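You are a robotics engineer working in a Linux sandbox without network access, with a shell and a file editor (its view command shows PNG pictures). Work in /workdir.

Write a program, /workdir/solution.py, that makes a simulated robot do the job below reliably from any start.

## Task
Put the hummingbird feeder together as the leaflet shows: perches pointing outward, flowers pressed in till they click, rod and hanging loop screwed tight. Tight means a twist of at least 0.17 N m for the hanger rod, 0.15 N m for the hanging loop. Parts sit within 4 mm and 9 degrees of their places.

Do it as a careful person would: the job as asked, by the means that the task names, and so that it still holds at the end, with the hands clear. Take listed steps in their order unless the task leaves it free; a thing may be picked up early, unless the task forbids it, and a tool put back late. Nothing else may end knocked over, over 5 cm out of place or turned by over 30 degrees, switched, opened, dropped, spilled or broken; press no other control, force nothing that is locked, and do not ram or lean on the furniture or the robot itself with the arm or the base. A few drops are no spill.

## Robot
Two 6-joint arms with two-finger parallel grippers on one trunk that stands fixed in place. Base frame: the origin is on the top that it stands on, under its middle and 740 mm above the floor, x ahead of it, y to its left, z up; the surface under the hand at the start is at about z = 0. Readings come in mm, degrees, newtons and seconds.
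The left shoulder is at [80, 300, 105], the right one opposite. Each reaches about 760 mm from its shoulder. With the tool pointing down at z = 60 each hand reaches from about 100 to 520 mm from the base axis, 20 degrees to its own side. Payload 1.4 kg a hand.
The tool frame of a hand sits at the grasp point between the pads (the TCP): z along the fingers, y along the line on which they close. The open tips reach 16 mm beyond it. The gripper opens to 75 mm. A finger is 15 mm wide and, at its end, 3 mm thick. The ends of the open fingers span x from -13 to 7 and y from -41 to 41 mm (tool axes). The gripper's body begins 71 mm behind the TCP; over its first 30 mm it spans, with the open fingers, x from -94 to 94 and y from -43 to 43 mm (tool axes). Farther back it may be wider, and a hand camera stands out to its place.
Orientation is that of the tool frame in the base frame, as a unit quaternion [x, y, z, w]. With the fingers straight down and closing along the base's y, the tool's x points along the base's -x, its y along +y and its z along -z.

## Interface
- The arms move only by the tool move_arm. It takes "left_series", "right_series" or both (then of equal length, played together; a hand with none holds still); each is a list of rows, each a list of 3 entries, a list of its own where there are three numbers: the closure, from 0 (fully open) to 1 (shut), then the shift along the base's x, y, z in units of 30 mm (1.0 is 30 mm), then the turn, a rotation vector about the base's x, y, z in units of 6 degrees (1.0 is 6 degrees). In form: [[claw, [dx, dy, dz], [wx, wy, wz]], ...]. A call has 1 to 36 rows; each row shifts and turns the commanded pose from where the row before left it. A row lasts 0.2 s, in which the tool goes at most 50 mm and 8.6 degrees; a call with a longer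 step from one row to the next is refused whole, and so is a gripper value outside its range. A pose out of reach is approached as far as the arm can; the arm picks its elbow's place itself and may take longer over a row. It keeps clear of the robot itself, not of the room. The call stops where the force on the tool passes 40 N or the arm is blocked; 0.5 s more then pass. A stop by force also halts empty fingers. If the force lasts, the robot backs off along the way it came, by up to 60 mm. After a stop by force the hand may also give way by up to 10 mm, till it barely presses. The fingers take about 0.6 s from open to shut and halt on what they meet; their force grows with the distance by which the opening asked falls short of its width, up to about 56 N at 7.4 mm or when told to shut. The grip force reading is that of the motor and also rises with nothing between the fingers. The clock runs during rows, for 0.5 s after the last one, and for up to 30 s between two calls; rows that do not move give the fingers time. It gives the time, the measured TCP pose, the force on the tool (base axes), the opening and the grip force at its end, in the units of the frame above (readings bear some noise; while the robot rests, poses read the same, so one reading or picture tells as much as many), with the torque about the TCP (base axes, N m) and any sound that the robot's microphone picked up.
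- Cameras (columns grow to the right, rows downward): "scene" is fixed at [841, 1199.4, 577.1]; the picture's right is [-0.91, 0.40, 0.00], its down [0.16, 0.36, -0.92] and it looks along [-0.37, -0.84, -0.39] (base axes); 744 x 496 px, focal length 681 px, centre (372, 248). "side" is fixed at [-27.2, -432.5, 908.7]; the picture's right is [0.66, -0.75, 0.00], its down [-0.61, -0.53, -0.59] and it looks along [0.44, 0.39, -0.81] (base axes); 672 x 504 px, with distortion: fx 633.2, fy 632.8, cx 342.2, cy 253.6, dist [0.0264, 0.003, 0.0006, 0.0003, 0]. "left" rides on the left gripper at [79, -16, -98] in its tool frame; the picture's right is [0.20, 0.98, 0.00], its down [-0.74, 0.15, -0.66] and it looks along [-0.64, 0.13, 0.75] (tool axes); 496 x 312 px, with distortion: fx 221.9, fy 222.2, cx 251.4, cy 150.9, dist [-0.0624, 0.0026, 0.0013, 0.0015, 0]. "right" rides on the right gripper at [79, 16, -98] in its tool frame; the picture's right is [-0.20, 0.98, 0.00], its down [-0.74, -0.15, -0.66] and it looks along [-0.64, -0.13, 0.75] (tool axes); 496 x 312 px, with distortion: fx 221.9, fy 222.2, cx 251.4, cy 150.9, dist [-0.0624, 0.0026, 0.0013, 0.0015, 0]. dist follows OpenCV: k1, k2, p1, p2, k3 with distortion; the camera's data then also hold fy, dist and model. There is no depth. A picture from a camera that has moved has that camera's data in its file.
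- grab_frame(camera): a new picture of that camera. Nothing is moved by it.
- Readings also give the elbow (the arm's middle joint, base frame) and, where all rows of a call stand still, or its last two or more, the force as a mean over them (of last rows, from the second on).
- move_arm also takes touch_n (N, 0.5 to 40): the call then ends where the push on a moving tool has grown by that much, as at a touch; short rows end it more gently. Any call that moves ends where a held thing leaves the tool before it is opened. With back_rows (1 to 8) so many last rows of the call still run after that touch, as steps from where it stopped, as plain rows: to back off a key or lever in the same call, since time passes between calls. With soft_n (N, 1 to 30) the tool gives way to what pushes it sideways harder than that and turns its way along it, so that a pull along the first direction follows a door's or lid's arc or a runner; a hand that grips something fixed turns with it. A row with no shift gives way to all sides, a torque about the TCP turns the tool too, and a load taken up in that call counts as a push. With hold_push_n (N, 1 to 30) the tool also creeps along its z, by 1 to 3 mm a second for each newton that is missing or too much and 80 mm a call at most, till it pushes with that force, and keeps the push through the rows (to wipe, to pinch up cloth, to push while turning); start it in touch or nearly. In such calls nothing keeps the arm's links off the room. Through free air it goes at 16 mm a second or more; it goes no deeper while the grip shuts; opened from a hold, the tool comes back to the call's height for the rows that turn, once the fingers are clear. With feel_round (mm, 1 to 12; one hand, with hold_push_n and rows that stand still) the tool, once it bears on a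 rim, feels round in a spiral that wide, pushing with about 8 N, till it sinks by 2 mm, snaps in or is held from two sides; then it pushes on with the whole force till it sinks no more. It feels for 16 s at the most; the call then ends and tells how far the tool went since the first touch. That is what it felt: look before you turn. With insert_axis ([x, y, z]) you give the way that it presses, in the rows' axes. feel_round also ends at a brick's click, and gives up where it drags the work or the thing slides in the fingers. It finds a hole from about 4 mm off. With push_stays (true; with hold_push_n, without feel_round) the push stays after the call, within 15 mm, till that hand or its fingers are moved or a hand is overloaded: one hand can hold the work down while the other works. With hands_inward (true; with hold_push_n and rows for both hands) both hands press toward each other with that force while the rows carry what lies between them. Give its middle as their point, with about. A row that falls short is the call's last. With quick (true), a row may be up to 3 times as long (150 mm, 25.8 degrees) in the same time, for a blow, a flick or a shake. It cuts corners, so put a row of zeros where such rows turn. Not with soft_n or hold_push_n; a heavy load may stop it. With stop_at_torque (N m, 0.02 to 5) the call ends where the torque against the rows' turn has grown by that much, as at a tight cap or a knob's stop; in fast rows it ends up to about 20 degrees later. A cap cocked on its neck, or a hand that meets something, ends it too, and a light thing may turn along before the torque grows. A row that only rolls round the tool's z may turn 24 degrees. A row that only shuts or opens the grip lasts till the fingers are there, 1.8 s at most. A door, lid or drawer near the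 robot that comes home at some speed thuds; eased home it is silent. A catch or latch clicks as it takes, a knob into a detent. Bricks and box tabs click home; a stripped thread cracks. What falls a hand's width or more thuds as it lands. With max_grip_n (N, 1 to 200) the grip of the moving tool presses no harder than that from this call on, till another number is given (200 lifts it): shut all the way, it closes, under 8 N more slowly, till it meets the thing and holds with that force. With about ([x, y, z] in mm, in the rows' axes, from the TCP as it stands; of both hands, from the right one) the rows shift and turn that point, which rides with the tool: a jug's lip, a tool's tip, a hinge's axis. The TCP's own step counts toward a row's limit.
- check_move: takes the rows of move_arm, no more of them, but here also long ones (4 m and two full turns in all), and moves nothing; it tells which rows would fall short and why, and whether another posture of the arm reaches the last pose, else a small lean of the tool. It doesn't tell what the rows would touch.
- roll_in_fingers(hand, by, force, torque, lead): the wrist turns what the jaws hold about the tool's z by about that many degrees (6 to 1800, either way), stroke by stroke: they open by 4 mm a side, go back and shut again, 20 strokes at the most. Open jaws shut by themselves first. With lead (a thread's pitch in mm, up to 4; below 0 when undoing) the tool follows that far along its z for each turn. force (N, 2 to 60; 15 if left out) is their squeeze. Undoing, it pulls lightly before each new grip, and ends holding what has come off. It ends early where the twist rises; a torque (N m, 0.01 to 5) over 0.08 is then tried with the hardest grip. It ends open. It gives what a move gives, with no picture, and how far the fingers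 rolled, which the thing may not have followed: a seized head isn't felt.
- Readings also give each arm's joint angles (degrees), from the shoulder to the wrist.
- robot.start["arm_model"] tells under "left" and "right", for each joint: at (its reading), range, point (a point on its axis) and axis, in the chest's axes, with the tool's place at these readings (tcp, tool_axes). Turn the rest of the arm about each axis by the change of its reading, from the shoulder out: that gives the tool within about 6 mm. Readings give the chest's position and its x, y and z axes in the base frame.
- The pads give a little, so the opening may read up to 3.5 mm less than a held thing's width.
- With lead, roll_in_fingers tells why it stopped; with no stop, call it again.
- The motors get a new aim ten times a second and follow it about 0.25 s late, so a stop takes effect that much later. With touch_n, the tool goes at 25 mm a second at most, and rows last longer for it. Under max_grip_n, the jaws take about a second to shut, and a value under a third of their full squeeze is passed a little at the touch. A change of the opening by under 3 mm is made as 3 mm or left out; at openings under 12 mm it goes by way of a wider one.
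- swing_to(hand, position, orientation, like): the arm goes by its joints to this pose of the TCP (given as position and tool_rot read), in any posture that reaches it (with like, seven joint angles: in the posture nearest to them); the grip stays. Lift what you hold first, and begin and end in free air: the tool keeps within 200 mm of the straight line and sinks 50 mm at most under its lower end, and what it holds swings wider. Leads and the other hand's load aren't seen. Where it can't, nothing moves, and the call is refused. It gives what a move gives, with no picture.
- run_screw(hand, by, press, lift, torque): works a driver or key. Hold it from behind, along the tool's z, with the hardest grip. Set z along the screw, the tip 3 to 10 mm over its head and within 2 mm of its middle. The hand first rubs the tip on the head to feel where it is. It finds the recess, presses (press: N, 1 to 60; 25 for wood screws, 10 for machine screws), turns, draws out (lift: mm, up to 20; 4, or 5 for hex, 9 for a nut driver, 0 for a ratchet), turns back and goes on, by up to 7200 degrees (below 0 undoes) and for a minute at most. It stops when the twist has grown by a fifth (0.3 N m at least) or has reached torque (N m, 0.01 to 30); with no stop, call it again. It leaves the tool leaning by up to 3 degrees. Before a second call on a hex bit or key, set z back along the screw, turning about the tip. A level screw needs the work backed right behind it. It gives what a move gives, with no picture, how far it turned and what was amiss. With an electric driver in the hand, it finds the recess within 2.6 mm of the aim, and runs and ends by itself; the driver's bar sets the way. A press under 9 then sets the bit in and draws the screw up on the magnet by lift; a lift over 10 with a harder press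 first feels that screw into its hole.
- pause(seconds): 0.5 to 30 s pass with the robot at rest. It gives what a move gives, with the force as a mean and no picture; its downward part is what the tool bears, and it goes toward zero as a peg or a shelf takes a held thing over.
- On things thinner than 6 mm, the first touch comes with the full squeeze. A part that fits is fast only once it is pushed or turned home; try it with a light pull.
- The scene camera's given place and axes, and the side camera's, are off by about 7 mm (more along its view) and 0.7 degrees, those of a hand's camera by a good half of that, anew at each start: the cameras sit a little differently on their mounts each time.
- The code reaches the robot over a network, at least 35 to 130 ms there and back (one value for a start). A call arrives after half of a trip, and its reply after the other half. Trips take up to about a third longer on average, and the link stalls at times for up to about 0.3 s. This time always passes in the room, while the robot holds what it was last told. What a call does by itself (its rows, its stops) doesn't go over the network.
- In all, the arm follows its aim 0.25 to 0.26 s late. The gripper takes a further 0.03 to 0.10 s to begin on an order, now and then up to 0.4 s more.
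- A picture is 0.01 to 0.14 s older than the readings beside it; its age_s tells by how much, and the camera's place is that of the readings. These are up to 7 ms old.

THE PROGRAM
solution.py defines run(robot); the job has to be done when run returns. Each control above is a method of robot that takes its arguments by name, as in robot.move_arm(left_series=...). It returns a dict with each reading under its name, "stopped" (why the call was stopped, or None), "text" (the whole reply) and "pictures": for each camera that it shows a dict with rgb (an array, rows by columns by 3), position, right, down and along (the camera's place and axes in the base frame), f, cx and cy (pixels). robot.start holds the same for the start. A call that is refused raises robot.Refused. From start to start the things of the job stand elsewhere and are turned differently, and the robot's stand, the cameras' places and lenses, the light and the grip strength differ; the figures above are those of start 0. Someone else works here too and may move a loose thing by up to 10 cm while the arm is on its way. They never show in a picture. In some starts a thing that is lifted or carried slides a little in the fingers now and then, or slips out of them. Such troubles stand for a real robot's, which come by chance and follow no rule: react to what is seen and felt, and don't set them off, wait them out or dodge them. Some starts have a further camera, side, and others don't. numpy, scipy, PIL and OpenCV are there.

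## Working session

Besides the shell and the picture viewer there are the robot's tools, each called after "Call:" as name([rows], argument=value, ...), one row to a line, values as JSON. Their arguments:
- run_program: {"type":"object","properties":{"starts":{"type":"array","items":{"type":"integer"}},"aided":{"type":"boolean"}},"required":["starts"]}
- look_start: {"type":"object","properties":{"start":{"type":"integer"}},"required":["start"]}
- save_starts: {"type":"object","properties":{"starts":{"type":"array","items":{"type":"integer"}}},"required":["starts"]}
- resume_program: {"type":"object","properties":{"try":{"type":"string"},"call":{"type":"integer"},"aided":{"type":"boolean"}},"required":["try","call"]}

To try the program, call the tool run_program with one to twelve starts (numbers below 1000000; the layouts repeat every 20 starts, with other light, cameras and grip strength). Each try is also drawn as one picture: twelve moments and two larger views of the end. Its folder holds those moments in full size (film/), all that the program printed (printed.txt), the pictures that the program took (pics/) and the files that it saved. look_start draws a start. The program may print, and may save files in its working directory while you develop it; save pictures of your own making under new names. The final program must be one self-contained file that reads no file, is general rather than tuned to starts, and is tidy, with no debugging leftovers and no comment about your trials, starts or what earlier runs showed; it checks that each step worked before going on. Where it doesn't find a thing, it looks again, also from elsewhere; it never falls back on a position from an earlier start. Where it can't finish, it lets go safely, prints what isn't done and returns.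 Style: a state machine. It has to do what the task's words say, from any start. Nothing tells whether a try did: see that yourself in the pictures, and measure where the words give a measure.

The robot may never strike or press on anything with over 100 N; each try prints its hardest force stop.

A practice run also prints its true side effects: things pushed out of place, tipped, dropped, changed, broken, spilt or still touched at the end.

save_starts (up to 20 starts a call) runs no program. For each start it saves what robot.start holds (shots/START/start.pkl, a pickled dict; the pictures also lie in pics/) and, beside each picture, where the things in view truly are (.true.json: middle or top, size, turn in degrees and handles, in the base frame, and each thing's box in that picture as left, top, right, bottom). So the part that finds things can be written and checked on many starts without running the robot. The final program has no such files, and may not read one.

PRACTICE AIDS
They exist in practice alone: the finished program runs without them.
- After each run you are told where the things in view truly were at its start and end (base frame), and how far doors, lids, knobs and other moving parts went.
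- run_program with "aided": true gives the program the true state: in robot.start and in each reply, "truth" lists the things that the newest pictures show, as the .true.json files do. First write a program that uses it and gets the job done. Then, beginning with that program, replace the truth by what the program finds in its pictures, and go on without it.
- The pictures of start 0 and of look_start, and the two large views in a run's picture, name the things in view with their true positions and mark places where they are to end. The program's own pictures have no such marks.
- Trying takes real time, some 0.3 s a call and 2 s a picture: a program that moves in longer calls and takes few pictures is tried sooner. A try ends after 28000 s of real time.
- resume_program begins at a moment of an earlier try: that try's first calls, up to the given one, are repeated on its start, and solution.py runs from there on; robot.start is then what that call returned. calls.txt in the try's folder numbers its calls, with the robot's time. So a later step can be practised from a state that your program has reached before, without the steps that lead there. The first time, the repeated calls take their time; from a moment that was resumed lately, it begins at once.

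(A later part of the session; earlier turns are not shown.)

View /workdir/tmp/o.png

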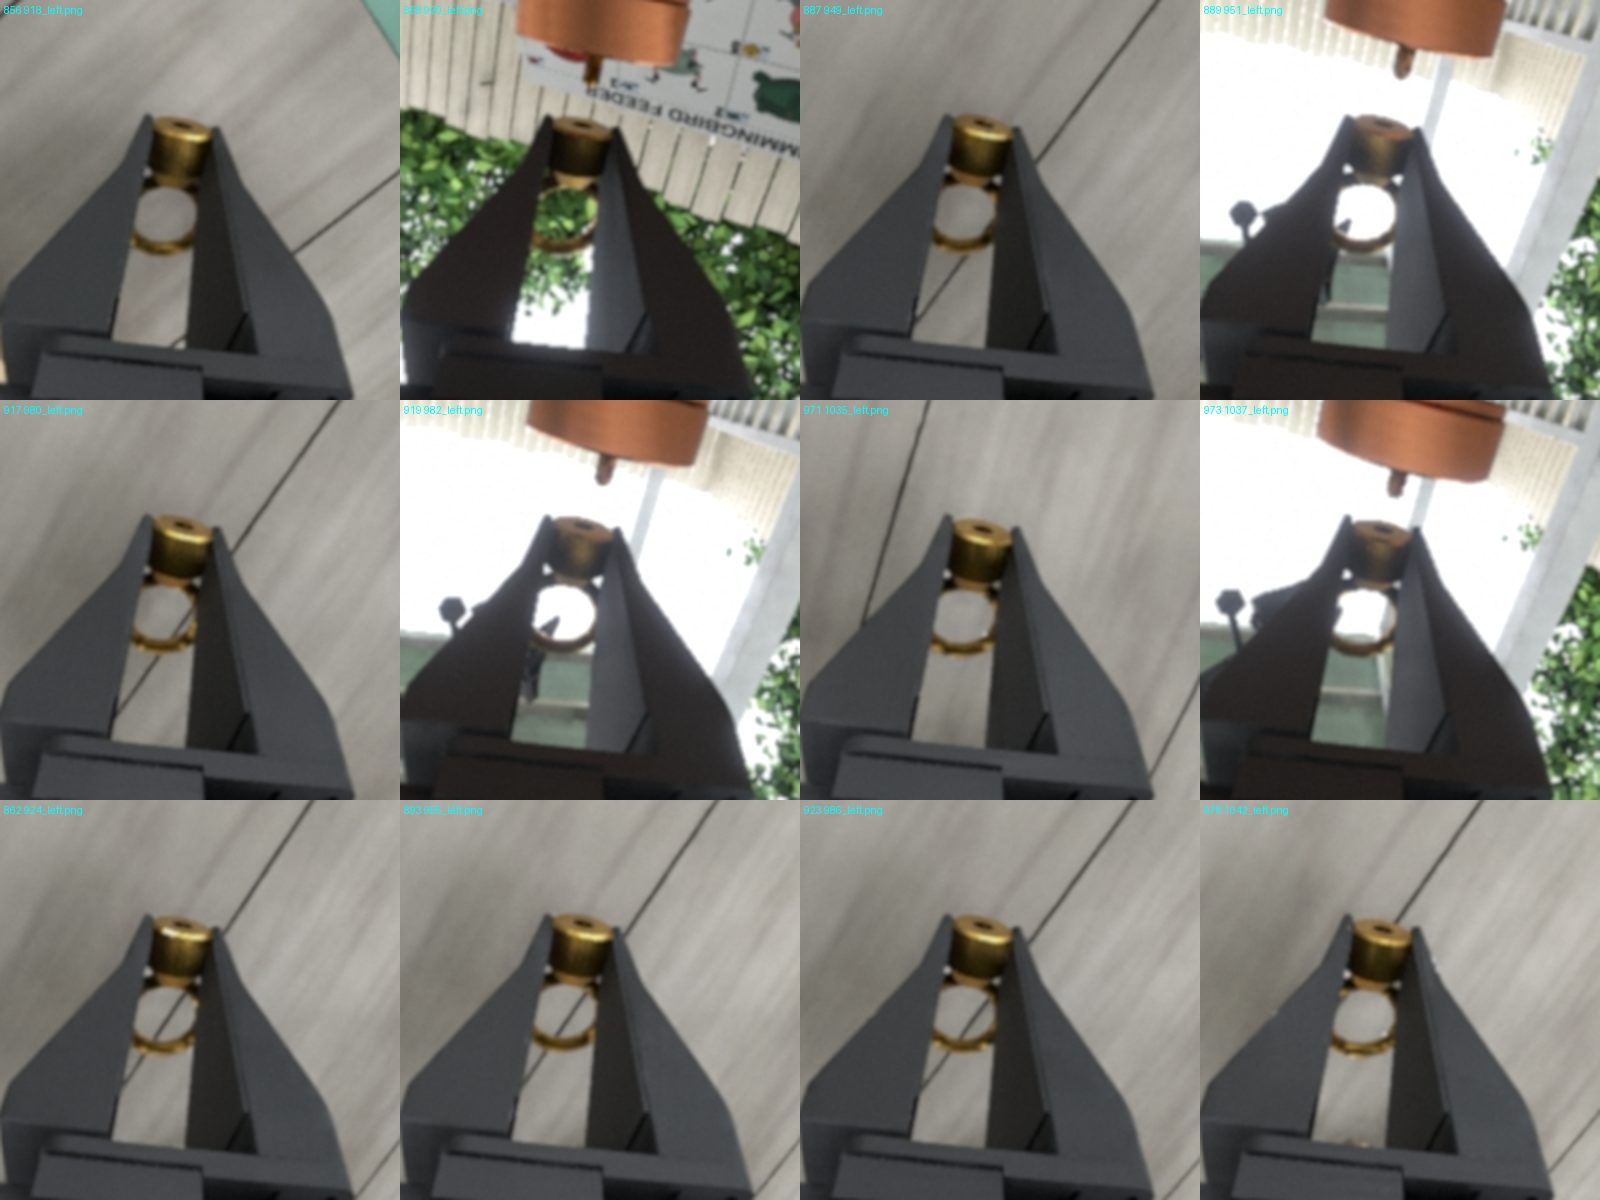

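```bash
cd /workdir && cat src/p20*.py; cat runs/094_start418/pics/920_left.json; sed -n "$(grep -n '    def picture' src/p40*.py | cut -d: -f1),+14p" src/p40*.py; sed -n "$(grep -n '    def look' src/p50*.py | cut -d: -f1),+14p" src/p50*.py
```

```text
# ---------------------------------------------------------------- pictures
class View:
    """A picture, the pose T of its camera, and what stands in front of the things looked for."""

    def __init__(self, picture, T=None, blockers=None):
        self.rgb = np.asarray(picture["rgb"]).astype(np.float32)
        self.height, self.width = self.rgb.shape[:2]
        self.focal = np.array([picture["f"], picture.get("fy", picture["f"])], float)
        self.centre = np.array([picture["cx"], picture["cy"]], float) - 0.5
        self.dist = np.asarray(picture.get("dist", np.zeros(5)), float)
        self.T = stated_pose(picture) if T is None else T
        self.blockers = blockers
        self.white = None
        self.clear = np.ones((self.height, self.width), np.float32)   # 0 where the robot is in the way
        self.known = np.zeros_like(self.clear)                        # 1 where a thing that has been found shows
        self._maps = {}

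    def pixels(self, P):
        """Pixels of points that are given in the camera's frame."""
        x, y = (P[:, :2] / np.maximum(P[:, 2:], 1.0)).T
        k1, k2, p1, p2, k3 = self.dist
        r2 = np.minimum(x * x + y * y, 3.0)
        k = 1 + r2 * (k1 + r2 * (k2 + r2 * k3))
        return np.c_[x * k + 2 * p1 * x * y + p2 * (r2 + 2 * x * x),
                     y * k + 2 * p2 * x * y + p1 * (r2 + 2 * y * y)] * self.focal + self.centre

    def project(self, points):
        return self.pixels(apply(inv(self.T), np.atleast_2d(points)))

    def rays(self, pixels):
        """Directions in the camera's frame, with a depth of one."""
        pixels = np.atleast_2d(pixels)
        rays = np.c_[(pixels - self.centre) / self.focal, np.ones(len(pixels))]
        for _ in range(8):
            rays[:, :2] += (pixels - self.pixels(rays)) / self.focal
        return rays

    def inside(self, pixels, border=0):
        return ((pixels >= border) & (pixels <= np.array([self.width, self.height]) - 1 - border)).all(-1)

    def silhouette(self, mesh):
        """The pixels that a mesh covers."""
        P = apply(inv(self.T), mesh.V)
        mask = np.zeros((self.height, self.width), np.uint8)
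        facing = (mesh.N * (mesh.V[mesh.F[:, 0]] - self.T[:3, 3])).sum(1) < 0
        for corners in np.round(self.pixels(P) * 16).astype(np.int32)[mesh.F[facing & (P[mesh.F, 2] > 10).all(1)]]:
            cv2.fillConvexPoly(mask, corners, 1, cv2.LINE_8, 4)
        return mask

    def hide(self, balls):
        """Marks what the gripper and some balls cover as not seen."""
        mask = cv2.dilate(self.silhouette(self.blockers.at(self.T)), np.ones((11, 11), np.uint8))
        P = apply(inv(self.T), balls[:, :3])
        for centre, depth, radius in zip(self.pixels(P), P[:, 2], balls[:, 3]):
            if depth > 1.5 * radius:
                cv2.circle(mask, centre.astype(int).tolist(), int(1.2 * radius * self.focal[0] / depth + 4), 1, -1)
        self.clear = 1 - mask.astype(np.float32)

    def explain(self, mesh, bears=False):
        """Marks the pixels that a mesh accounts for; if it may bear other things, only those of its own colour."""
        silhouette, brush, material = self.silhouette(mesh), np.ones((5, 5), np.uint8), mesh.material[0]
        mask = cv2.dilate(silhouette, brush).astype(np.float32)
        if material == WOOD:
            mask *= self.chance(WOOD)
        elif bears:
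            mask -= cv2.erode(silhouette, brush) * (1 - self.chance(material))
        self.known = np.maximum(self.known, mask)

    def news(self, material):
        return self.chance(material) * (1 - self.known)

    def worth(self, point):
        """How good a look this view has of a point; 0 if it doesn't see it."""
        P = apply(inv(self.T), point)
        pixel = self.pixels(P[None])
        if P[2] < 0.55 * norm(P) or not self.inside(pixel, 4)[0]:
            return 0.0
        around = pixel + np.array([[0, 0], [1, 0], [-1, 0], [0, 1], [0, -1]]) * 14 * self.focal / P[2]
        return float((sample(self.clear, around[None])[0] * self.inside(around)).mean() ** 2 * 200 / max(norm(P), 120))

    def log_tones(self):
        r, g, b = cv2.split(np.log(cv2.GaussianBlur(self.rgb, (0, 0), 0.6) + 8))
        return np.dstack([(r + g + b) / 3, r - g, g - b])

    def own_white(self):
        """The tones of the table, going by this picture alone."""
        tones = self.log_tones()[::4, ::4].reshape(-1, 3)
        plain = (np.abs(tones[:, 1]) < 0.22) & (np.abs(tones[:, 2]) < 0.3) & (tones[:, 0] > np.percentile(tones[:, 0], 80) - 0.7)
        return np.median(tones[plain] if plain.sum() > 50 else tones, 0)

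    def balance(self, white):
        self.white, self._maps = white, {}

    def tones(self):
        """Log lightness, redness and yellowness of each pixel, measured from the table's."""
        if "tones" not in self._maps:
            self._maps["tones"] = cv2.split(self.log_tones() - (self.own_white() if self.white is None else self.white).astype(np.float32))
        return self._maps["tones"]

    def chance(self, material):
        """How much each pixel looks like a material, from 0 to 1."""
        if material not in self._maps:
            self._maps[material] = colour_chance(material, *self.tones()).astype(np.float32)
        return self._maps[material]


def stated_pose(picture):
    u, _, v = np.linalg.svd(np.stack([picture["right"], picture["down"], picture["along"]], 1))
    return pose(u @ v, picture["position"])


def colour_chance(material, light, red, yellow):
    if material == GREEN:
        return sigmoid((-red - 0.22) / 0.05)
    if material == RED:
        return sigmoid((red - 0.45) / 0.08) * sigmoid((0.3 * red - yellow) / 0.06)
    if material == YELLOW:
        return sigmoid((yellow - 0.42) / 0.08) * sigmoid((0.08 + 0.16 * yellow - red) / 0.04)
    if material == BRASS:
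        return sigmoid((yellow + 0.5 * red - 0.42) / 0.08) * sigmoid((0.8 * yellow - red) / 0.06)
    if material == ORANGE:
        return sigmoid((red - 0.26) / 0.05) * sigmoid((red - 0.45 * yellow) / 0.05)
    if material == COPPER:   # paler where it shines
        reddish = sigmoid((red + 0.2 * np.clip(light + 0.7, 0, 0.7) - 0.26) / 0.04)
        return reddish * sigmoid((red - 0.45 * yellow) / 0.04) * sigmoid((yellow - 0.2 * red) / 0.04)
    if material == FINGER:
        return sigmoid((-light - 0.6) / 0.12) * sigmoid((0.3 - np.hypot(red + 0.08, yellow + 0.1)) / 0.05)
    if material == BLACK:   # bluer than the shadows on the table
        return colour_chance(FINGER, light - 0.05, red, yellow) * (0.2 + 0.8 * sigmoid((-yellow - 0.05 * light - 0.06) / 0.015))
    if material == WOOD:
        return sigmoid((yellow - 0.08) / 0.025) * sigmoid((0.45 - yellow) / 0.05) * sigmoid((0.25 - np.abs(red)) / 0.04)
    if material == PAPER:
        return sigmoid((light - 0.12) / 0.1) * sigmoid((0.06 - yellow) / 0.025)
    return np.full_like(light, 0.5)


def sample(image, pixels):
    pixels = pixels.astype(np.float32)
    return cv2.remap(image, pixels[..., 0], pixels[..., 1], cv2.INTER_LINEAR, borderMode=cv2.BORDER_REPLICATE)


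# ---------------------------------------------------------------- fitting models to edges
class Outline:
    """Points on the edges of a posed mesh that a view can see, with what lies on either side."""

    def __init__(self, view, mesh, T, others=None, most=260):
        C = inv(view.T) @ T
        V = apply(C, mesh.V)
        E, f1, f2, sharp, convex = mesh.edges()
        facing = ((mesh.N @ C[:3, :3].T) * V[mesh.F[:, 0]]).sum(1) < 0
        a, b = V[E[:, 0]], V[E[:, 1]]
        shown = np.where(facing[f1] == facing[f2], sharp & facing[f1], convex)
        shown = np.flatnonzero(shown & (np.minimum(a[:, 2], b[:, 2]) > 15))
        pa, pb = view.pixels(a[shown]), view.pixels(b[shown])
        length = np.linalg.norm(pb - pa, axis=1) * (view.inside(pa, -40) | view.inside(pb, -40))
        ends = np.cumsum(length)
        total = ends[-1] if len(ends) else 0.0
        self.spacing = max(1.5, total / most)
        along = np.arange(self.spacing / 2, total, self.spacing)
        k = np.searchsorted(ends, along)
        t = (1 - (ends[k] - along) / length[k])[:, None]
        P = a[shown[k]] * (1 - t) + b[shown[k]] * t
        self.pixel = view.pixels(P)
        tangent = unit(view.pixels(P + 0.3 * unit(b[shown[k]] - a[shown[k]])) - self.pixel)
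        self.normal = np.c_[tangent[:, 1], -tangent[:, 0]]
        self.point = apply(inv(C), P)
        self.inner = self.outer = np.zeros(len(P), int)
        if not len(P):
            return
        F, material, N = mesh.F, mesh.material, mesh.N @ C[:3, :3].T
        for extra in (None if others is None else others.at(inv(view.T)), view.blockers):
            if extra is not None:
                F, V = np.vstack([F, extra.F + len(V)]), np.vstack([V, extra.V])
                material, N = np.concatenate([material, extra.material]), np.vstack([N, extra.N])
        ray = P / P[:, 2:]
        aside = np.c_[1.3 * self.normal / view.focal, np.zeros(len(P))]
        face, depth = (v.reshape(3, -1) for v in cast(V, F, np.vstack([ray, ray - aside, ray + aside])))
        flip = depth[2] < depth[1]
        self.normal[flip] *= -1
        near, far = np.where(flip, face[2], face[1]), np.where(flip, face[1], face[2])
        material = np.append(material, NOTHING)
        self.inner, self.outer = material[near], material[far]
        step = np.abs(depth[1] - depth[2]) > 0.03 * P[:, 2]
        distinct = (self.inner != self.outer) | step | ((N[near] * N[far]).sum(1) < 0.85)
        own = ((near >= 0) & (near < len(mesh.F))) | ((far >= 0) & (far < len(mesh.F)) & (self.inner != FINGER))
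        self.keep((depth[0] > P[:, 2] - 0.8) & (near >= 0) & own & distinct & view.inside(self.pixel, 2))

    def keep(self, which):
        for name in ("pixel", "normal", "point", "inner", "outer"):
            setattr(self, name, getattr(self, name)[which])

    def border(self):
        """Which points part two materials that differ in colour."""
        alike = np.isin(self.inner, (BLACK, FINGER)) & np.isin(self.outer, (BLACK, FINGER))
        return (self.inner != self.outer) & ~alike


def edge_candidates(view, outline, reach):
    """Offsets along each normal at which the picture has an edge, and how well each one suits."""
    steps = np.arange(-reach - 3, reach + 3.01, 0.5)
    line = outline.pixel[:, None] + steps[None, :, None] * outline.normal[:, None]
    beside = outline.normal[:, None, ::-1] * [1, -1]
    colour = (sample(view.rgb, line - beside) + sample(view.rgb, line) + sample(view.rgb, line + beside)) / 3
    shiny = (outline.inner == BRASS) & outline.border()
    grey = colour[shiny].mean(2, keepdims=True)
    colour[shiny] = (colour[shiny] + 8) / (grey + 8) * (0.35 * grey + 0.65 * grey.mean(1, keepdims=True))
    tint = 200 * np.clip(sample(view.tones()[2], line), -0.12, 0.04) * (outline.inner == BLACK)[:, None]
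    both = np.dstack([colour, tint])
    slope = np.linalg.norm(both[:, 8:-4] + both[:, 7:-5] - both[:, 5:-7] - both[:, 4:-8], axis=2) / 2
    lightness = np.minimum(colour[:, 9:-3].mean(2), colour[:, 3:-9].mean(2))
    before, middle, after = slope[:, :-2], slope[:, 1:-1], slope[:, 2:]
    peak = (middle > before) & (middle >= after)
    offset = steps[7:-7] + 0.25 * np.clip((after - before) / (2 * middle - before - after + 1e-6), -1, 1)
    strength = (middle / (5 + 0.12 * lightness[:, 1:-1])) ** 2
    suits = np.zeros_like(middle)
    border = outline.border()
    for inner, outer in set(zip(outline.inner, outline.outer)):
        rows = (outline.inner == inner) & (outline.outer == outer)
        mine = sample(view.chance(outer if inner == HOLE else inner), line[rows])
        low, high = (mine[:, 2:-12] + mine[:, 4:-10]) / 2, (mine[:, 12:-2] + mine[:, 10:-4]) / 2
        if inner == HOLE:
            suits[rows] = 0.8 * high
        elif outer == HOLE:
            suits[rows] = 0.8 * low
        elif border[rows][0]:
            suits[rows] = low * (1 - high) + 0.08 * low + 0.01
        else:
            suits[rows] = 0.4 * low * high
    return offset, peak * suits * strength / (1 + strength) * view.inside(line[:, 7:-7], 1)


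def pixel_jacobian(view, T, outline, pivot):
    """Offsets of the outline's points along their normals, and their change with a small motion."""
    world = apply(T, outline.point)
    P = apply(inv(view.T), world)
    n = outline.normal * view.focal
    along = np.c_[n, -(n * P[:, :2]).sum(1) / P[:, 2]] / P[:, 2:] @ view.T[:3, :3].T
    offset = ((view.pixels(P) - outline.pixel) * outline.normal).sum(1)
    return offset, np.c_[along, np.cross(world - pivot, along)]


def match(candidates, offset, blur):
    """Each point's distance to the edge that it most likely belongs to, and its weight."""
    where, suits = candidates
    miss = where - offset[:, None]
    weight = suits * np.exp(-0.5 * (miss / blur) ** 2)
    sharp = weight ** 2
    return (sharp * miss).sum(1) / (sharp.sum(1) + 1e-12), weight.sum(1) / (weight.sum(1) + 0.15)


def spread(shift_mm, turn_deg, axes=None):
    """The information matrix of a pose that is known to these tolerances along the given axes."""
    info = np.diag(1 / np.r_[np.broadcast_to(shift_mm, 3), np.broadcast_to(turn_deg, 3) * DEG] ** 2)
    frame = np.kron(np.eye(2), np.eye(3) if axes is None else axes)
    return frame @ info @ frame.T


def difference(T, prior, centre):
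    return np.r_[apply(T, centre) - apply(prior, centre), rotvec(T[:3, :3] @ prior[:3, :3].T)]


class Fit:
    """A fitted pose T, with how well the pictures bear out the model's border (score, a share) and inner edges (detail)."""

    def __init__(self, T, score=0.0, detail=0.0, seen=0.0, info=None):
        self.T, self.score, self.detail, self.seen, self.info = T, score, detail, seen, info


def fit(views, mesh, T, info, others=None, reach=8, prior=None, centre=None, most=260):
    """Moves a mesh from pose T until its edges lie on those of the pictures, which may look a little swollen or shrunk."""
    prior = T if prior is None else prior
    centre = (mesh.V.min(0) + mesh.V.max(0)) / 2 if centre is None else centre
    swell = 0.0
    for span in [r for r in (16, 8, 4) if r <= reach] + [2.5]:
        outlines = [(v, o) for v in views for o in [Outline(v, mesh, T, others, most)] if len(o.point)]
        if not outlines:
            return Fit(T)
        found = [edge_candidates(v, o, span) for v, o in outlines]
        for blur in np.geomspace(span * 0.55, max(span * 0.22, 0.6), 5):
            pivot = apply(T, centre)
            H, g = np.pad(info, (0, 1)), np.r_[-info @ difference(T, prior, centre), -swell / 0.25 ** 2]
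            H[6, 6] = 1 / 0.25 ** 2
            good, count = np.zeros(2), 0.0
            for (view, outline), candidates in zip(outlines, found):
                offset, J = pixel_jacobian(view, T, outline, pivot)
                border = outline.border()
                J = np.c_[J, outline.outer == NOTHING]
                miss, weight = match(candidates, offset + swell * J[:, 6], blur)
                inner = outline.outer == outline.inner
                inner |= np.isin(outline.inner, (HOLE, ORANGE)) | np.isin(outline.outer, (HOLE, ORANGE))
                good += outline.spacing * np.array([(weight[border] > 0.5).sum(), (weight[inner] - 0.2).sum()])
                count += outline.spacing * border.sum()
                weight = weight * min(outline.spacing / 4, 1) / (0.7 * blur) ** 2
                H += J.T @ (J * weight[:, None])
                g += J.T @ (weight * miss)
            step = np.linalg.solve(H, g)
            T, swell = moved(turned(T, rotation(step[3:6]), pivot), step[:3]), swell + step[6]
    return Fit(T, *good / max(count, 1), count, H[:6, :6] - np.outer(H[6, :6], H[6, :6]) / H[6, 6])


def best_shift(view, mesh, T, reach, others=None):
    """Slides a mesh across the picture to where its colours agree best with it."""
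    outline = Outline(view, mesh, T, others, 200)
    outline.keep(outline.border() & (outline.inner != HOLE))
    if len(outline.point) < 8:
        return T
    stride = max(1.5, reach / 14)
    steps = np.arange(-reach, reach + 0.1, stride)
    shifts = np.stack(np.meshgrid(steps, steps), -1).reshape(-1, 1, 2)
    score = -0.08 * len(outline.point) * (shifts[:, 0] ** 2).sum(1) / reach ** 2
    for material in set(outline.inner):
        rows = outline.inner == material
        at, across = outline.pixel[rows] + shifts, max(1.8, 0.8 * stride) * outline.normal[rows]
        score += (sample(view.chance(material), at - across) - sample(view.chance(material), at + across)).sum(1)
    middle = outline.pixel.mean(0)
    before, after = view.rays([middle, middle + shifts[score.argmax(), 0]]) @ view.T[:3, :3].T
    return turned(T, align(before, after), view.T[:3, 3])


{"position": [111.3, 3.6, 144.7], "right": [0.3808, 0.8917, -0.2446], "down": [-0.3119, 0.3729, 0.8739], "along": [0.8704, -0.2565, 0.4201], "f": 221.9, "cx": 251.4, "cy": 150.9, "fy": 222.2, "dist": [-0.0624, 0.0026, 0.0013, 0.0015, 0], "model": "radial", "age_s": 0.094}    def picture(self):
        reply = self.robot.grab_frame(camera=self.name)
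        self.listen(reply)
        view = View(reply["pictures"][self.name])
        view.arm, view.bent, view.opening = self, self.bent, self.width
        return view
    def look(self, arm):
        """A view through an arm's camera."""
        view = arm.picture()
        view.mate, view.white = self.other(arm).bent, arm.white
        return self.frame(view)

    def frame(self, view):
        """Works out where a view was taken from and what of the robot is in its way."""
        arm, mate = view.arm, self.other(view.arm)
        view.T = arm.tools(view.bent + arm.offsets)[0] @ arm.mount
        view.blockers = gripper_mesh(view.opening).at(inv(arm.mount))
        own = arm.body(view.bent + arm.offsets, np.zeros((0, 4)))[0, :sum(map(len, LINK_BALLS[:2]))]
        view.hide(np.vstack([own, mate.body(view.mate + mate.offsets, hand_balls(mate.side, WIDEST))[0]]))
        return view
```

```bash
cd /workdir && cat tmp/h.py; sed -n "$(grep -n '    def push_home' src/p90*.py | cut -d: -f1),$(grep -n '    def take_thread' src/p90*.py | cut -d: -f1)p" src/p90*.py; sed -n 1,45p src/p80*.py; sed -n "$(grep -n '^def cheapest_end' src/p80*.py | cut -d: -f1),+40p" src/p80*.py
```

```text
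# dev harness around Job: logging, state pickles, overlay pictures
from xlib import *
import dev,io,traceback,resource
T0=time.time()
STATES='begin decide find_basin calibrate_arms take_stock search stand_back find_feeder_again choose_site choose_part approach grasp lay_down line_up enter push_home press_flower check_part take_thread screw tighten inspect recover'.split()
def statics():
    D={}
    for n,v in vars(dev).items():
        if isinstance(v,Kind): D['K'+n]=v
    for nm,G in (('F',FIRM_GRIPS),('L',LOOSE_GRIPS)):
        for k,L in G.items():
            for i,g in enumerate(L): D[f'G{nm}{k.name}{i}']=g
    return D
def save_job(job,name):
    D={id(v):k for k,v in statics().items()};D[id(job.robot)]='robot'
    class P(pickle.Pickler):
        def persistent_id(s,o): return D.get(id(o))
    d={k:v for k,v in job.__dict__.items() if not callable(v) or k=='robot'}
    if len(d['views'])>3: d['views']=[]
    R=[a.reply for a in job.arms]
    for a in job.arms: a.reply={k:v for k,v in a.reply.items() if k!='pictures'}
    for v in d['views']: v._maps={}
    with open(name,'wb') as f: P(f).dump(d)
def load_job(robot,name):
    D=statics();D['robot']=robot
    class U(pickle.Unpickler):
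        def persistent_load(s,k): return D[k]
    job=Job(robot);job.__dict__.update(U(open(name,'rb')).load())
    job.world.__dict__.setdefault('failed',[])
    for a in job.arms: a.__dict__.setdefault('shunned',[]);a.__dict__.setdefault('adrift',False);a.__dict__.setdefault('clicks',len(job.feeder.parts(FLOWER))*(a.side>0))
    job.feeder.__dict__.setdefault('unclicked',0)
    return job
class Rob(Counted):
    clock=0
    def __getattr__(s,k):
        def f(**a):
            s.n+=1;s.last=getattr(s.r,k)(**a)
            s.clock=s.last.get('clock',s.clock)
            if s.last.get('truth'): s.truth=s.last['truth']
            if s.last.get('heard'): log('  heard',s.last['heard'])
            if s.last.get('stopped'): log('  STOP',s.last['stopped'][:100],*[(s.last[h+'_wrist_force'],s.last[h+'_ft_torque'],s.last[h+'_joint angles']) for h in('left','right') if h+'_series' in a])
            if [k for k in s.last if 'out of reach' in k]: log('  SHORT',*[(s.last[h+'_position'],s.last[h+'_joint angles']) for h in('left','right') if h+'_series' in a])
            return s.last
        return f
LOGF=None
def log(*a):
    print(*a,file=LOGF,flush=True)
FITS={};CUR=['',0];VREC=[]
def hook(job,robot):
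    _fit=dev.fit
    def fit(views,mesh,T,*a,**k):
        f=_fit(views,mesh,T,*a,**k)
        if CUR[0] not in('find_basin','calibrate_arms','take_stock') and views:
            for v in views[:3]:
                if hasattr(v,'n'): FITS.setdefault(v.n,[v,CUR[0],{}])[2][len(mesh.V)]=(mesh,f.T,f.score)
            c=(mesh.V.min(0)+mesh.V.max(0))/2
            log('    fit',names.get(id(mesh),'asm'),'v%s'%[getattr(v,'n',0) for v in views],'s %.2f seen %d'%(f.score,f.seen),'d',(difference(f.T,T,c)*[1,1,1,57.3,57.3,57.3]).round(1))
        return f
    names={id(k.mesh):k.name for k in KN.values()};dev.fit=fit
    _look=World.look
    def look(s,arm):
        v=_look(s,arm);v.n=robot.n;VREC.append(dict(n=v.n,state=CUR[0],side=arm.side,bent=v.bent,opening=v.opening,mate=v.mate,T=v.T,white=v.white));return v
    World.look=look
    def wrap_(cls,name,after):
        g=getattr(cls,name)
        def w(s,*a,**k):
            r=g(s,*a,**k);after(s,r,*a,**k);return r
        setattr(cls,name,w)
    def hgt(arm):
        return ' h %.1f'%job.height(arm) if CUR[0] in('enter','push_home') and arm.load and arm.load.place is None else ''
    wrap_(Arm,'grip',lambda s,r,w,q=200:log('   grip',round(w),'->',s.width,'g',s.reply[s.name+'_grasp_force']))
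    wrap_(Arm,'hover',lambda s,r,T,tip,*a:log('   hover miss',s.miss(tip,apply(T,tip))[:2].round(1),'n',robot.n,hgt(s)))
    wrap_(Arm,'nod',lambda s,r,tip,h:log('   nod to %.1f at %.1f'%(h,apply(s.pose,tip)[2]),'F',s.felt[:3].round(1),hgt(s)))
    wrap_(Arm,'press',lambda s,r,f,*a:log('   press',f,'F',s.felt[:3].round(1),hgt(s)))
    wrap_(Arm,'stir',lambda s,r,*a:log('   stir',a,'F',s.felt[:3].round(1),hgt(s)))
    wrap_(Arm,'line',lambda s,r,T,*a,**k:log('   line err',(s.pose-T)[:3,3].round(1),'F',s.felt[:3].round(1),hgt(s)))
    wrap_(Job,'swing',lambda s,r,to,*a,**k:log('   swing to %.0f at %.0f'%(to/DEG,s.stroke.now()/DEG),'F',s.stroke.arm.felt[:3].round(1),'Mz %.2f'%s.stroke.arm.felt[5],'z %.1f'%s.stroke.arm.pose[2,3],'off',(apply(s.stroke.arm.pose@inv(s.stroke.tool),np.zeros(3))-s.hub())[:2].round(1),s.stroke.arm.name[0],'lean %d'%(np.arccos(-s.stroke.tool[2,2])/DEG)))
    wrap_(Job,'measure',lambda s,r,arm,d:log('   rel',(inv(s.goal())@arm.pose@arm.hold)[:3,3].round(1),(rotvec((inv(s.goal())@arm.pose@arm.hold)[:3,:3])/DEG).round(1),'miss',arm.miss(arm.hold[:3,3],s.goal(s.step.touch)[:3,3])[:2].round(1)))
    _ef=Job.centre_cover
    def ef(s,arm):
        sk=lambda:s.feeder.skew(apply(arm.pose,arm.hold[:3,3]))/DEG
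        a,b=s.feeder.skew(s.goal()[:3,3])/DEG,sk();_ef(s,arm)
        log('   ease was %.1f now %.1f then %.1f tip %.1f depth %.1f'%(a,b,sk(),apply(s.goal()@inv(arm.hold),finger_mesh(30).V)[:,2].min()-s.feeder.parts(COVER)[0].T[2,3]-5.7,apply(arm.hold,(0,0,16.6))[2]))
    Job.centre_cover=ef
    _cc=Job.cross_check
    def cc(s,arm,own):
        b=s.feeder.T.copy();_cc(s,arm,own);log('   cross',(s.feeder.T-b)[:3,3].round(1),'sights',*[unit(apply(arm.pose,arm.hold[:3,3])-(a.pose@a.mount)[:3,3]).round(1) for a in (arm,s.world.other(arm))])
    Job.cross_check=cc
    def state(name):
        g=getattr(Job,name)
        def w(s):
            if name=='decide': return g(s)
            CUR[0]=name;t=time.process_time();tiles()
            log('%s call %d t %.0f'%(name,robot.n,robot.clock))
            if name not in('begin','find_basin','calibrate_arms','take_stock'): save_job(s,f'st/{robot.n}_{name}.pkl')
            try: r=g(s)
            except (Trouble,robot.Refused) as e: log('  TROUBLE',e);raise
            m=s.move
            if name in('choose_part','choose_site') and m.arm: log('  plan',m.thing.kind.name,m.thing.centre.round(),m.thing.T[2,:3],m.arm.name,'mount' if m.mounts else 'lay','w',m.grip.width,'cost %.1f'%m.cost,'tilts %d %d'%tuple(np.arccos(-(T@m.tool)[2,2])/DEG for T in (m.thing.T,m.goal)),'to',m.goal[:3,3].round())
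            if name=='take_stock': log('  stock',[(k.name,len(s.world.all(k))) for k,n in WANTED+[(TRAY,1),(BOARD,1),(LEAFLET,1)] if len(s.world.all(k))!=n],'leads',s.leads)
            if name=='tighten' and 'truth' in robot.__dict__: robot.grab_frame(camera='scene')
            if name in('check_part','tighten','lay_down') or name=='screw':
                th=m.thing;c=apply(th.T,TC[th.kind.name]);L=[t for t in getattr(robot,'truth',[]) if KN.get(t['name']) is th.kind] if 'truth' in robot.__dict__ else []
                if L: t_=min(L,key=lambda t:norm(c-t['centre']));log('  truth',t_['centre'],t_['yaw'],t_['tilt'],'mine',c.round(1),yaws(robot) if name in('screw','tighten') else skews(robot))
            if time.process_time()-t>3: log('  cpu %.0f'%(time.process_time()-t))
            if STOP and STOP(s,name): return None
            return r
        w.__name__=name;setattr(Job,name,w)
    for n in STATES:
        if hasattr(Job,n): state(n)
def yaws(robot):
    Y={k:[t['yaw'] for t in robot.truth if k in t['name']] for k in('rod','loop','basin')}
    if not(Y['rod'] and Y['basin']): return ''
    return 'rod-basin %.0f loop-rod %.0f basin %.0f'%((Y['rod'][0]-Y['basin'][0])%360,(Y['loop'][0]-Y['rod'][0])%360 if Y['loop'] else -1,Y['basin'][0])
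def skews(robot):
    Y={k:[t['yaw'] for t in robot.truth if k in t['name']] for k in('cover','basin')}
    return 'skew %d'%round((Y['cover'][0]-Y['basin'][0]+45)%90-45) if all(Y.values()) else ''
STOP=None
TILES={}
def tiles():
    for n,(v,st_,D) in sorted(FITS.items()):
        L=sorted(D.values(),key=lambda d:len(d[0].V));small=L[0]
        TILES[n]=label(overlay(v,[(m,T) for m,T,_ in L],half=None if len(L)==1 else 95,size=240,centre=None if len(L)==1 else v.project(apply(small[1],small[0].V.mean(0)))[0]),'%d %s '%(n,st_[:6])+' '.join('%.2f'%d[2] for d in L))
    FITS.clear()
def pictures():
    tiles();P=[TILES[n] for n in sorted(TILES)]
    for k in range(0,len(P),40): mont(P[k:k+40],'m%d.png'%(k//40),8)
    pickle.dump(TILES,open('tiles.pkl','wb'))
def main(robot,resume=None,stop=None,script=None,plan=None):
    global LOGF,STOP
    LOGF=open('log.txt','w');STOP=stop;os.makedirs('st',exist_ok=True);robot=Rob(robot)
    if resume:
        f=glob.glob(f'/workdir/runs/{resume[0]}_start*/st/{resume[1]}_{resume[2]}.pkl') if '_' not in resume[0] else [f'/workdir/runs/{resume[0]}/st/{resume[1]}_{resume[2]}.pkl']
        job=load_job(robot,f[0]);robot.n=resume[1];Job.begin=lambda s:getattr(s,resume[2])
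    else: job=Job(robot)
    hook(job,robot)
    import drops;drops.install(robot,plan)
    try: script(job,robot) if script else job.run()
    except Exception: log(traceback.format_exc());print(traceback.format_exc()[-700:])
    finally:
        log('end call %d t %.0f cpu %.0f wall %.0f mem %.0f'%(robot.n,robot.clock,time.process_time(),time.time()-T0,resource.getrusage(resource.RUSAGE_SELF).ru_maxrss/1024));pickle.dump(VREC,open('vrec.pkl','wb'));pictures()
    def push_home(self):
        step, arm, clicks = self.step, self.move.arm, self.clicks
        arm.line(moved(arm.pose, -self.height(arm) * UP), 2.5, free=False)
        if step.kind is FLOWER:
            self.centre_cover(arm)
        arm.press(3)
        for force in (9, 16, 3) if step.kind is FLOWER else ():
            if self.clicks <= clicks:
                arm.press(force, 4)
        for radius in (4, 7):
            if self.height(arm) > min(0.4 * step.touch, 5.5) and self.clicks <= clicks:
                arm.stir(radius, 8)
        if step.kind is LOOP:
            self.measure(arm, 1.5)
        aside = norm((arm.pose @ arm.hold - self.goal())[:2, 3])
        if self.clicks <= clicks and not (-2.5 < self.height(arm) < min(0.55 * step.touch, 6.5) and aside < 6.5):
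            raise Trouble(f"the {step.kind.name} did not go home")
        self.feeder.attach(arm.load, inv(self.feeder.T) @ self.goal())
        self.let_go(arm, self.move.grip.width, step.rise)
        return self.check_part

    def press_flower(self):
        """While a click is missing, the flowers are pressed in turn with the tips of the shut fingers, the newest one first."""
        world, grip, clicks = self.world, FIRM_GRIPS[FLOWER][0], self.clicks
        flowers = sorted(self.feeder.parts(FLOWER), key=lambda flower: flower is not self.move.thing)
        if self.presses > 2 * len(flowers):
            self.mute, self.presses = self.mute + 1, 0
            return self.decide
        flower, self.presses = flowers[self.presses % len(flowers)], self.presses + 1
        tools = moved(flower.T, 2 * UP) @ grip.tools
        ways = [(*cheapest_end(world, arm, flower, tools, np.array([sum(gap(T, arm.pose)) / 100 for T in tools]), grip, 25), arm) for arm in self.arms]
        _, k, arm = min(ways, key=lambda way: way[0])
        if k is None:
            raise Trouble("no hand gets at the flower")
        world.park(world.other(arm))
        arm.grip(grip.width + 8)
        world.go(arm, moved(tools[k], 25 * UP))
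        self.feeder.sight([world.look(arm)], doubt=2)
        arm.grip(0, 10)
        top = apply(flower.T, (0, 0, 22))
        arm.hover(moved(tools[k], top - apply(tools[k], FINGERTIP)), FINGERTIP, 5, 0.8)
        arm.nod(FINGERTIP, top[2] - 3)
        for force in (10, 16, 22, 28, 33):
            if self.clicks <= clicks:
                arm.press(force, 4)
        arm.press(0)
        arm.line(moved(arm.pose, 30 * UP), 5)
        arm.grip(grip.width + 8)
        if self.clicks > clicks:
            self.presses = 0
        return self.decide

    def sight_mounted(self, thing, views):
        """Fits a mounted part afresh; gives the fit, and how far that is off its place as a share of what is allowed."""
        found = fit(views, thing.kind.mesh, thing.T, spread(2, 5), self.feeder.mesh([thing]).at(self.feeder.T))
        tilt = gap(found.T, thing.T)[1] if thing.kind is PERCH else angle_between(found.T[:3, 2], UP) / DEG
        return found, max(norm(apply(found.T, thing.kind.centre) - thing.centre) / 3.5, tilt / 8)

    def confirm(self, thing, views, arm=None):
        """Makes sure that a mounted part sits in its place, by a closer look if need be. If it does not, it counts as loose again."""
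        found, off = self.sight_mounted(thing, views)
        if off < 1 and found.score > 0.55:
            return
        views = self.close_looks(thing.centre, 3, arm)
        self.sight_feeder(views)
        found, off = self.sight_mounted(thing, views)
        if off < 1.5 and found.score > 0.35:
            return
        if found.score > 0.55:
            thing.T = found.T
        else:
            self.lose(thing, thing.centre)
        thing.place, thing.tight = None, False
        raise Trouble(f"the {thing.kind.name} does not sit in its place")

    def check_part(self):
        """A flower that has clicked is in its place; anything else has to be seen there."""
        arm, thing = self.move.arm, self.move.thing
        views = [self.world.look(arm)]
        self.feeder.sight(views)
        if thing.kind is FLOWER:
            self.feeder.sight_cover(views)
        if thing.kind is not FLOWER or self.unclicked > 0:
            self.confirm(thing, views, arm)
        print(f"{thing.kind.name} {len(self.feeder.parts(thing.kind))} is on")
        self.setbacks = self.tries = self.turned = self.stalls = self.draws = 0
        self.world.failed = []
        return self.decide

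    # ------------------------------------------------------------ screwing
    def hub(self):
        return apply(self.feeder.T, (0, 0, self.step.thread.height))

    def facing(self):
        """The heading of the part that is being screwed on, if it is a flat one."""
        return heading(self.feeder.parts(LOOP)[0].T[:3, 0]) if self.step.kind is LOOP else None

    def take_thread(self):
# ---------------------------------------------------------------- choosing how to hold and where to put
def jaws_at(depth):
    """The tool's pose in the frame of the spot that its pads hold, so deep beyond the TCP."""
    return shift(1 + 0.4 * (9 - depth), 0, -depth)


class Grip:
    """All ways to hold a part at one spot across some directions about an axis, as tool poses in the part's frame.

    The hand leans from that axis by an angle between two leans; a positive one lifts its camera.
    A hand that comes askew, where there is no room to come square, swings the part into line as it shuts."""

    def __init__(self, kind, spot, across, width, depth=9.0, squeeze=25, leans=(-180, 180), price=0.0, axis=UP, askew=False):
        self.spot, self.width, self.squeeze, self.price = spot, width, squeeze, price
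        self.axis, self.flat = axis, len(across) <= 4
        frames = np.array([pose(align(UP, axis) @ rz(a * DEG) @ DOWNWARD, spot) for a in across])
        self.closings = frames[:, :3, 1]
        tools = frames[:, None] @ spins(1, np.arange(leans[0], leans[1] + 0.1, 7.5) * DEG)
        if askew:
            tools = tools[:, :, None] @ np.array([pose(rotation((x, 0, z))) for x, z, _ in circle(12 * DEG, 0, 8)])
        tools = tools.reshape(-1, 4, 4) @ jaws_at(depth)
        balls = carry(tools, hand_balls(0, width + 5 + 4 * askew))
        self.tools = tools[(distance_to(kind.solids, balls[..., :3].reshape(-1, 3)).reshape(len(tools), -1) - balls[..., 3]).min(1) > 0.5]

    def squared(self, hold):
        """A hold as the pads enforce it: the part is square to them and midway between them."""
        closing = hold[1, :3]
        across = self.closings[np.argmax(self.closings @ closing)] if self.flat else np.cross(np.cross(self.axis, closing), self.axis)
        spot = apply(hold, self.spot)
        return shift(y=-spot[1]) @ turned(hold, align(hold[:3, :3] @ across, Y_AXIS), spot)

    def play(self, T, closing):
        """How far a held part at pose T may be off: it can slide along the pads and swing round the line on which they close."""
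        axis = T[:3, :3] @ self.axis
        return spread((2.5, 0.6, 2.5), (0.7, 8, 0.7) if self.flat else (3, 8, 1.5), np.c_[axis, closing, np.cross(axis, closing)])


ALL_ROUND = range(0, 360, 15)
FIRM_GRIPS = {BASIN: [Grip(BASIN, (0, 0, 42), (0, 90, 180, 270), 14, squeeze=45, leans=(-30, 30))],
              PERCH: [Grip(PERCH, (0, 0, 24), (0, 180), 13.3, squeeze=30), Grip(PERCH, (14.2, 0, 25.9), (90, 270), 41.4, 7, price=2)],
              COVER: [Grip(COVER, (0, 0, 14), ALL_ROUND, 33.5, squeeze=45, leans=(-45, 45))],
              FLOWER: [Grip(FLOWER, (0, 0, 16.6), ALL_ROUND, 30, 13, 50, leans=(-22.5, 60))],
              ROD: [Grip(ROD, (0, 0, 89), ALL_ROUND, 5.5, 7, 40, leans=(-37.5, 37.5)), Grip(ROD, (0, 0, 8), ALL_ROUND, 24.2, squeeze=50, price=2),
                    Grip(ROD, (0, 0, 42), ALL_ROUND, 7.5, 8, 45, price=2.5)],
              MOAT: [Grip(MOAT, (0, 0, 11), ALL_ROUND, 49.4, squeeze=45)],
def cheapest_end(world, arm, thing, tools, prices, grip, rise):
    """The least cost of setting a thing down with the tool at one of some poses, each with its price, and that pose's index."""
    cost = reach_cost(arm, tools, grip.width + 8, rise) + prices
    order, best = np.argsort(cost)[:min(900, int(np.isfinite(cost).sum()))], (np.inf, None)
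    for first in range(0, len(order), 100):
        batch = order[first:first + 100]
        if cost[batch[0]] > best[0] - 0.5:
            break
        total = cost[batch] + crowding(world, arm, tools[batch], grip.width + 8, rise, [thing])
        best = min(best, (total.min(), batch[total.argmin()]), key=lambda pair: pair[0])
    return best


class Move:
    """An arm takes a thing with its tool at a pose in the thing's frame, and brings it to a goal."""

    def __init__(self, cost=np.inf, arm=None, thing=None, grip=None, tool=None, goal=None):
        self.cost, self.arm, self.thing, self.grip, self.tool, self.goal = cost, arm, thing, grip, tool, goal
        self.mounts = False   # whether the goal is the part's seat


def handiest(moves):
    return min(moves, key=lambda move: move.cost, default=Move())


def plan_move(world, thing, goals, prices=None, rise=LIFT, firm=True):
    """The handiest move of a thing to one of some goals, each with its price."""
    best, prices = Move(), np.zeros(len(goals)) if prices is None else prices
    order = np.argsort(prices)
    for arm, grip in itertools.product(world.arms, FIRM_GRIPS[thing.kind] + ([] if firm else LOOSE_GRIPS.get(thing.kind, []))):
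        taking = taking_costs(world, arm, thing, grip, grip.tools, best.cost)
        tools, taking = grip.tools[taking < best.cost], taking[taking < best.cost]
        for some in np.array_split(order, len(goals) * len(tools) // 60000 + 1):
            if len(tools) and len(some) and prices[some[0]] + taking.min() < best.cost - 0.5:
                cost, k = cheapest_end(world, arm, thing, (goals[some, None] @ tools).reshape(-1, 4, 4), (prices[some, None] + taking).ravel(), grip, rise)
                if cost < best.cost:
                    best = Move(cost, arm, thing, grip, tools[k % len(tools)], goals[some[k // len(tools)]])
    return best


def basin_sites(world, basin, own):
```

```bash
cd /workdir && grep -n "self.mount\b.*=" src/p40*.py src/p60*.py | head; grep -n "white" src/p40*.py src/p60*.py src/p90*.py | head; sed -n "$(grep -n '^def reach_cost' src/p80*.py src/p50*.py | cut -d: -f2),+22p" $(grep -l '^def reach_cost' src/p*.py); sed -n "$(grep -n '^def true_turn' src/p*.py | cut -d: -f2),+16p" $(grep -l '^def true_turn' src/p*.py); cat tmp/drops.py | head -40
```

```text
src/p40_arm.py:43:        self.base, self.offsets, self.mount = np.eye(4), np.zeros(6), stated_mount(self.side)
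src/p40_arm.py:49:        self.white = None              # the table's colour in this arm's camera
src/p60_calib.py:72:def whitener(info, shift_mm, turn_deg):
src/p60_calib.py:92:        self.scale = whitener(found.info, 0.4, 0.12) @ np.kron(np.eye(2), view.T[:3, :3])
src/p60_calib.py:127:            own.append(whitener(fingers[arm].info, 0.4, 0.25) @ difference(stated @ inv(mount), fingers[arm].T, stated[:3, 3]))
src/p90_job.py:111:            arm.white = np.median([view.own_white() for view in own], 0) if own else None
src/p90_job.py:113:                view.balance(arm.white)
def reach_cost(arm, tools, width, rise):
    """How awkward it is for an arm to come straight down to each of some tool poses, and to see there; infinite where it can't."""
    cost, balls = np.full(tools.shape[:-2], np.inf), hand_balls(arm.side, width)
    fair = tools[..., 2, 2] < -0.15
    fair[fair] = np.concatenate([(some[:, :3] @ balls[:, :3].T - balls[:, 3]).min(1) + some[:, 3] > 0.3
                                 for some in np.array_split(tools[..., 2, :][fair], fair.sum() // 2000 + 1)])
    tools = tools[fair]
    room = np.minimum(arm.room(arm.reach(tools)), arm.room(arm.reach(shift(z=rise) @ tools)))
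    lean, sight = np.arccos(-tools[:, 2, 2].clip(-1, 1)), tools[:, 2, :3] @ unit(arm.mount[:3, 3])
    awkward = 4 * np.exp(-np.maximum(room, 0) / 8) + (lean / (40 * DEG)) ** 2 + (np.maximum(0.55 - sight, 0) / 0.25) ** 2
    cost[fair] = np.where(room > 3, awkward, np.inf)
    return cost


def crowding(world, arm, tools, width, rise, skip=()):
    """How near an arm comes to things on the way down to each of some tool poses, as a cost."""
    if not len(tools):
        return np.zeros(0)
    room = [world.clearance(arm, arm.reach(shift(z=z) @ tools), hand_balls(arm.side, width), skip, False, 12) for z in (0, 4, 12, 22, rise)]
    return np.where(np.min(room, 0) > 0.3, 5 * np.exp(-np.maximum(np.min(room[1:], 0), 0) / 2.5), np.inf)


def fits(opening, width):
def true_turn(views, kind, found, info, others):
    """Tries the cover at other turns, since only its small holes tell how it is turned."""
    turns = other_turns(kind, found.T) if kind is COVER and found.score < 0.9 else ()
    return better(found, [fit(views, kind.mesh, T, info, others, reach=4) for T in turns], 0.05)


def refit(views, thing, others):
    """Fits a part that should lie about where it did, nearly as high and as tilted."""
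    kind, tolerance = thing.kind, spread((8, 8, 1.2), (2.5, 2.5, 8))
    found = fit(views, kind.mesh, best_shift(views[0], kind.mesh, thing.T, 14, others), tolerance, others, prior=thing.T)
    return true_turn(views, kind, found, tolerance, others)


def fit_held(view, move, others=None):
    """Fits the thing in an arm's fingers; it may have slid, or swung round the line on which they close."""
    kind, grip, tool = move.thing.kind, move.grip, move.arm.pose
    prior = tool @ grip.squared(move.arm.hold)
# dev only: lets go of a carried part on purpose, to practise the recovery
from h import *
PLAN={}
def install(robot,plan=None):
    s=int(os.getcwd().split('start')[-1]);todo=dict(plan or PLAN.get(s,{}))
    _follow=Arm.follow;_travel=Arm.travel;inside=[0]
    def travel(arm,corners):
        inside[0]=1
        try: _travel(arm,corners)
        finally: inside[0]=0
    def follow(arm,path,*a,**k):
        if inside[0] and arm.load is not None and arm.load.kind.name in todo and CUR[0]=='line_up':
            share=todo.pop(arm.load.kind.name);P=arm.tools(np.array(path))[:,:3,3]
            d=np.r_[0,np.cumsum(np.linalg.norm(np.diff(P,axis=0),axis=1))]
            n=int(np.searchsorted(d,share*d[-1] if share<=1 else d[-1]-share))+1
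            _follow(arm,path[:n]);sq=arm.squeeze;arm.grip(min(arm.width+25,75));arm.grip(0,sq)
            robot.grab_frame(camera='scene');log('  LETGO',arm.load.kind.name,share,arm.pose[:3,3].round(),[(t['centre'],t['tilt']) for t in robot.truth if KN.get(t['name']) is arm.load.kind])
            raise Trouble('let go on purpose')
        return _follow(arm,path,*a,**k)
    Arm.follow=follow;Arm.travel=travel
PLAN.update({
 101:dict(rod=0.0,perch=1.0),
 102:dict(rod=0.5,flower=1.0),
 103:dict(rod=1.0,perch=70),
 104:dict(cover=0.5,moat=1.0,loop=1.0),
 105:dict(cover=1.0,flower=40,moat=50),
 106:dict(cover=80,moat=0.5,loop=40),
})
PLAN.update({
 107:dict(rod=0.6,perch=1.0,flower=1.0),
 108:dict(rod=30,moat=70,loop=70),
})
```

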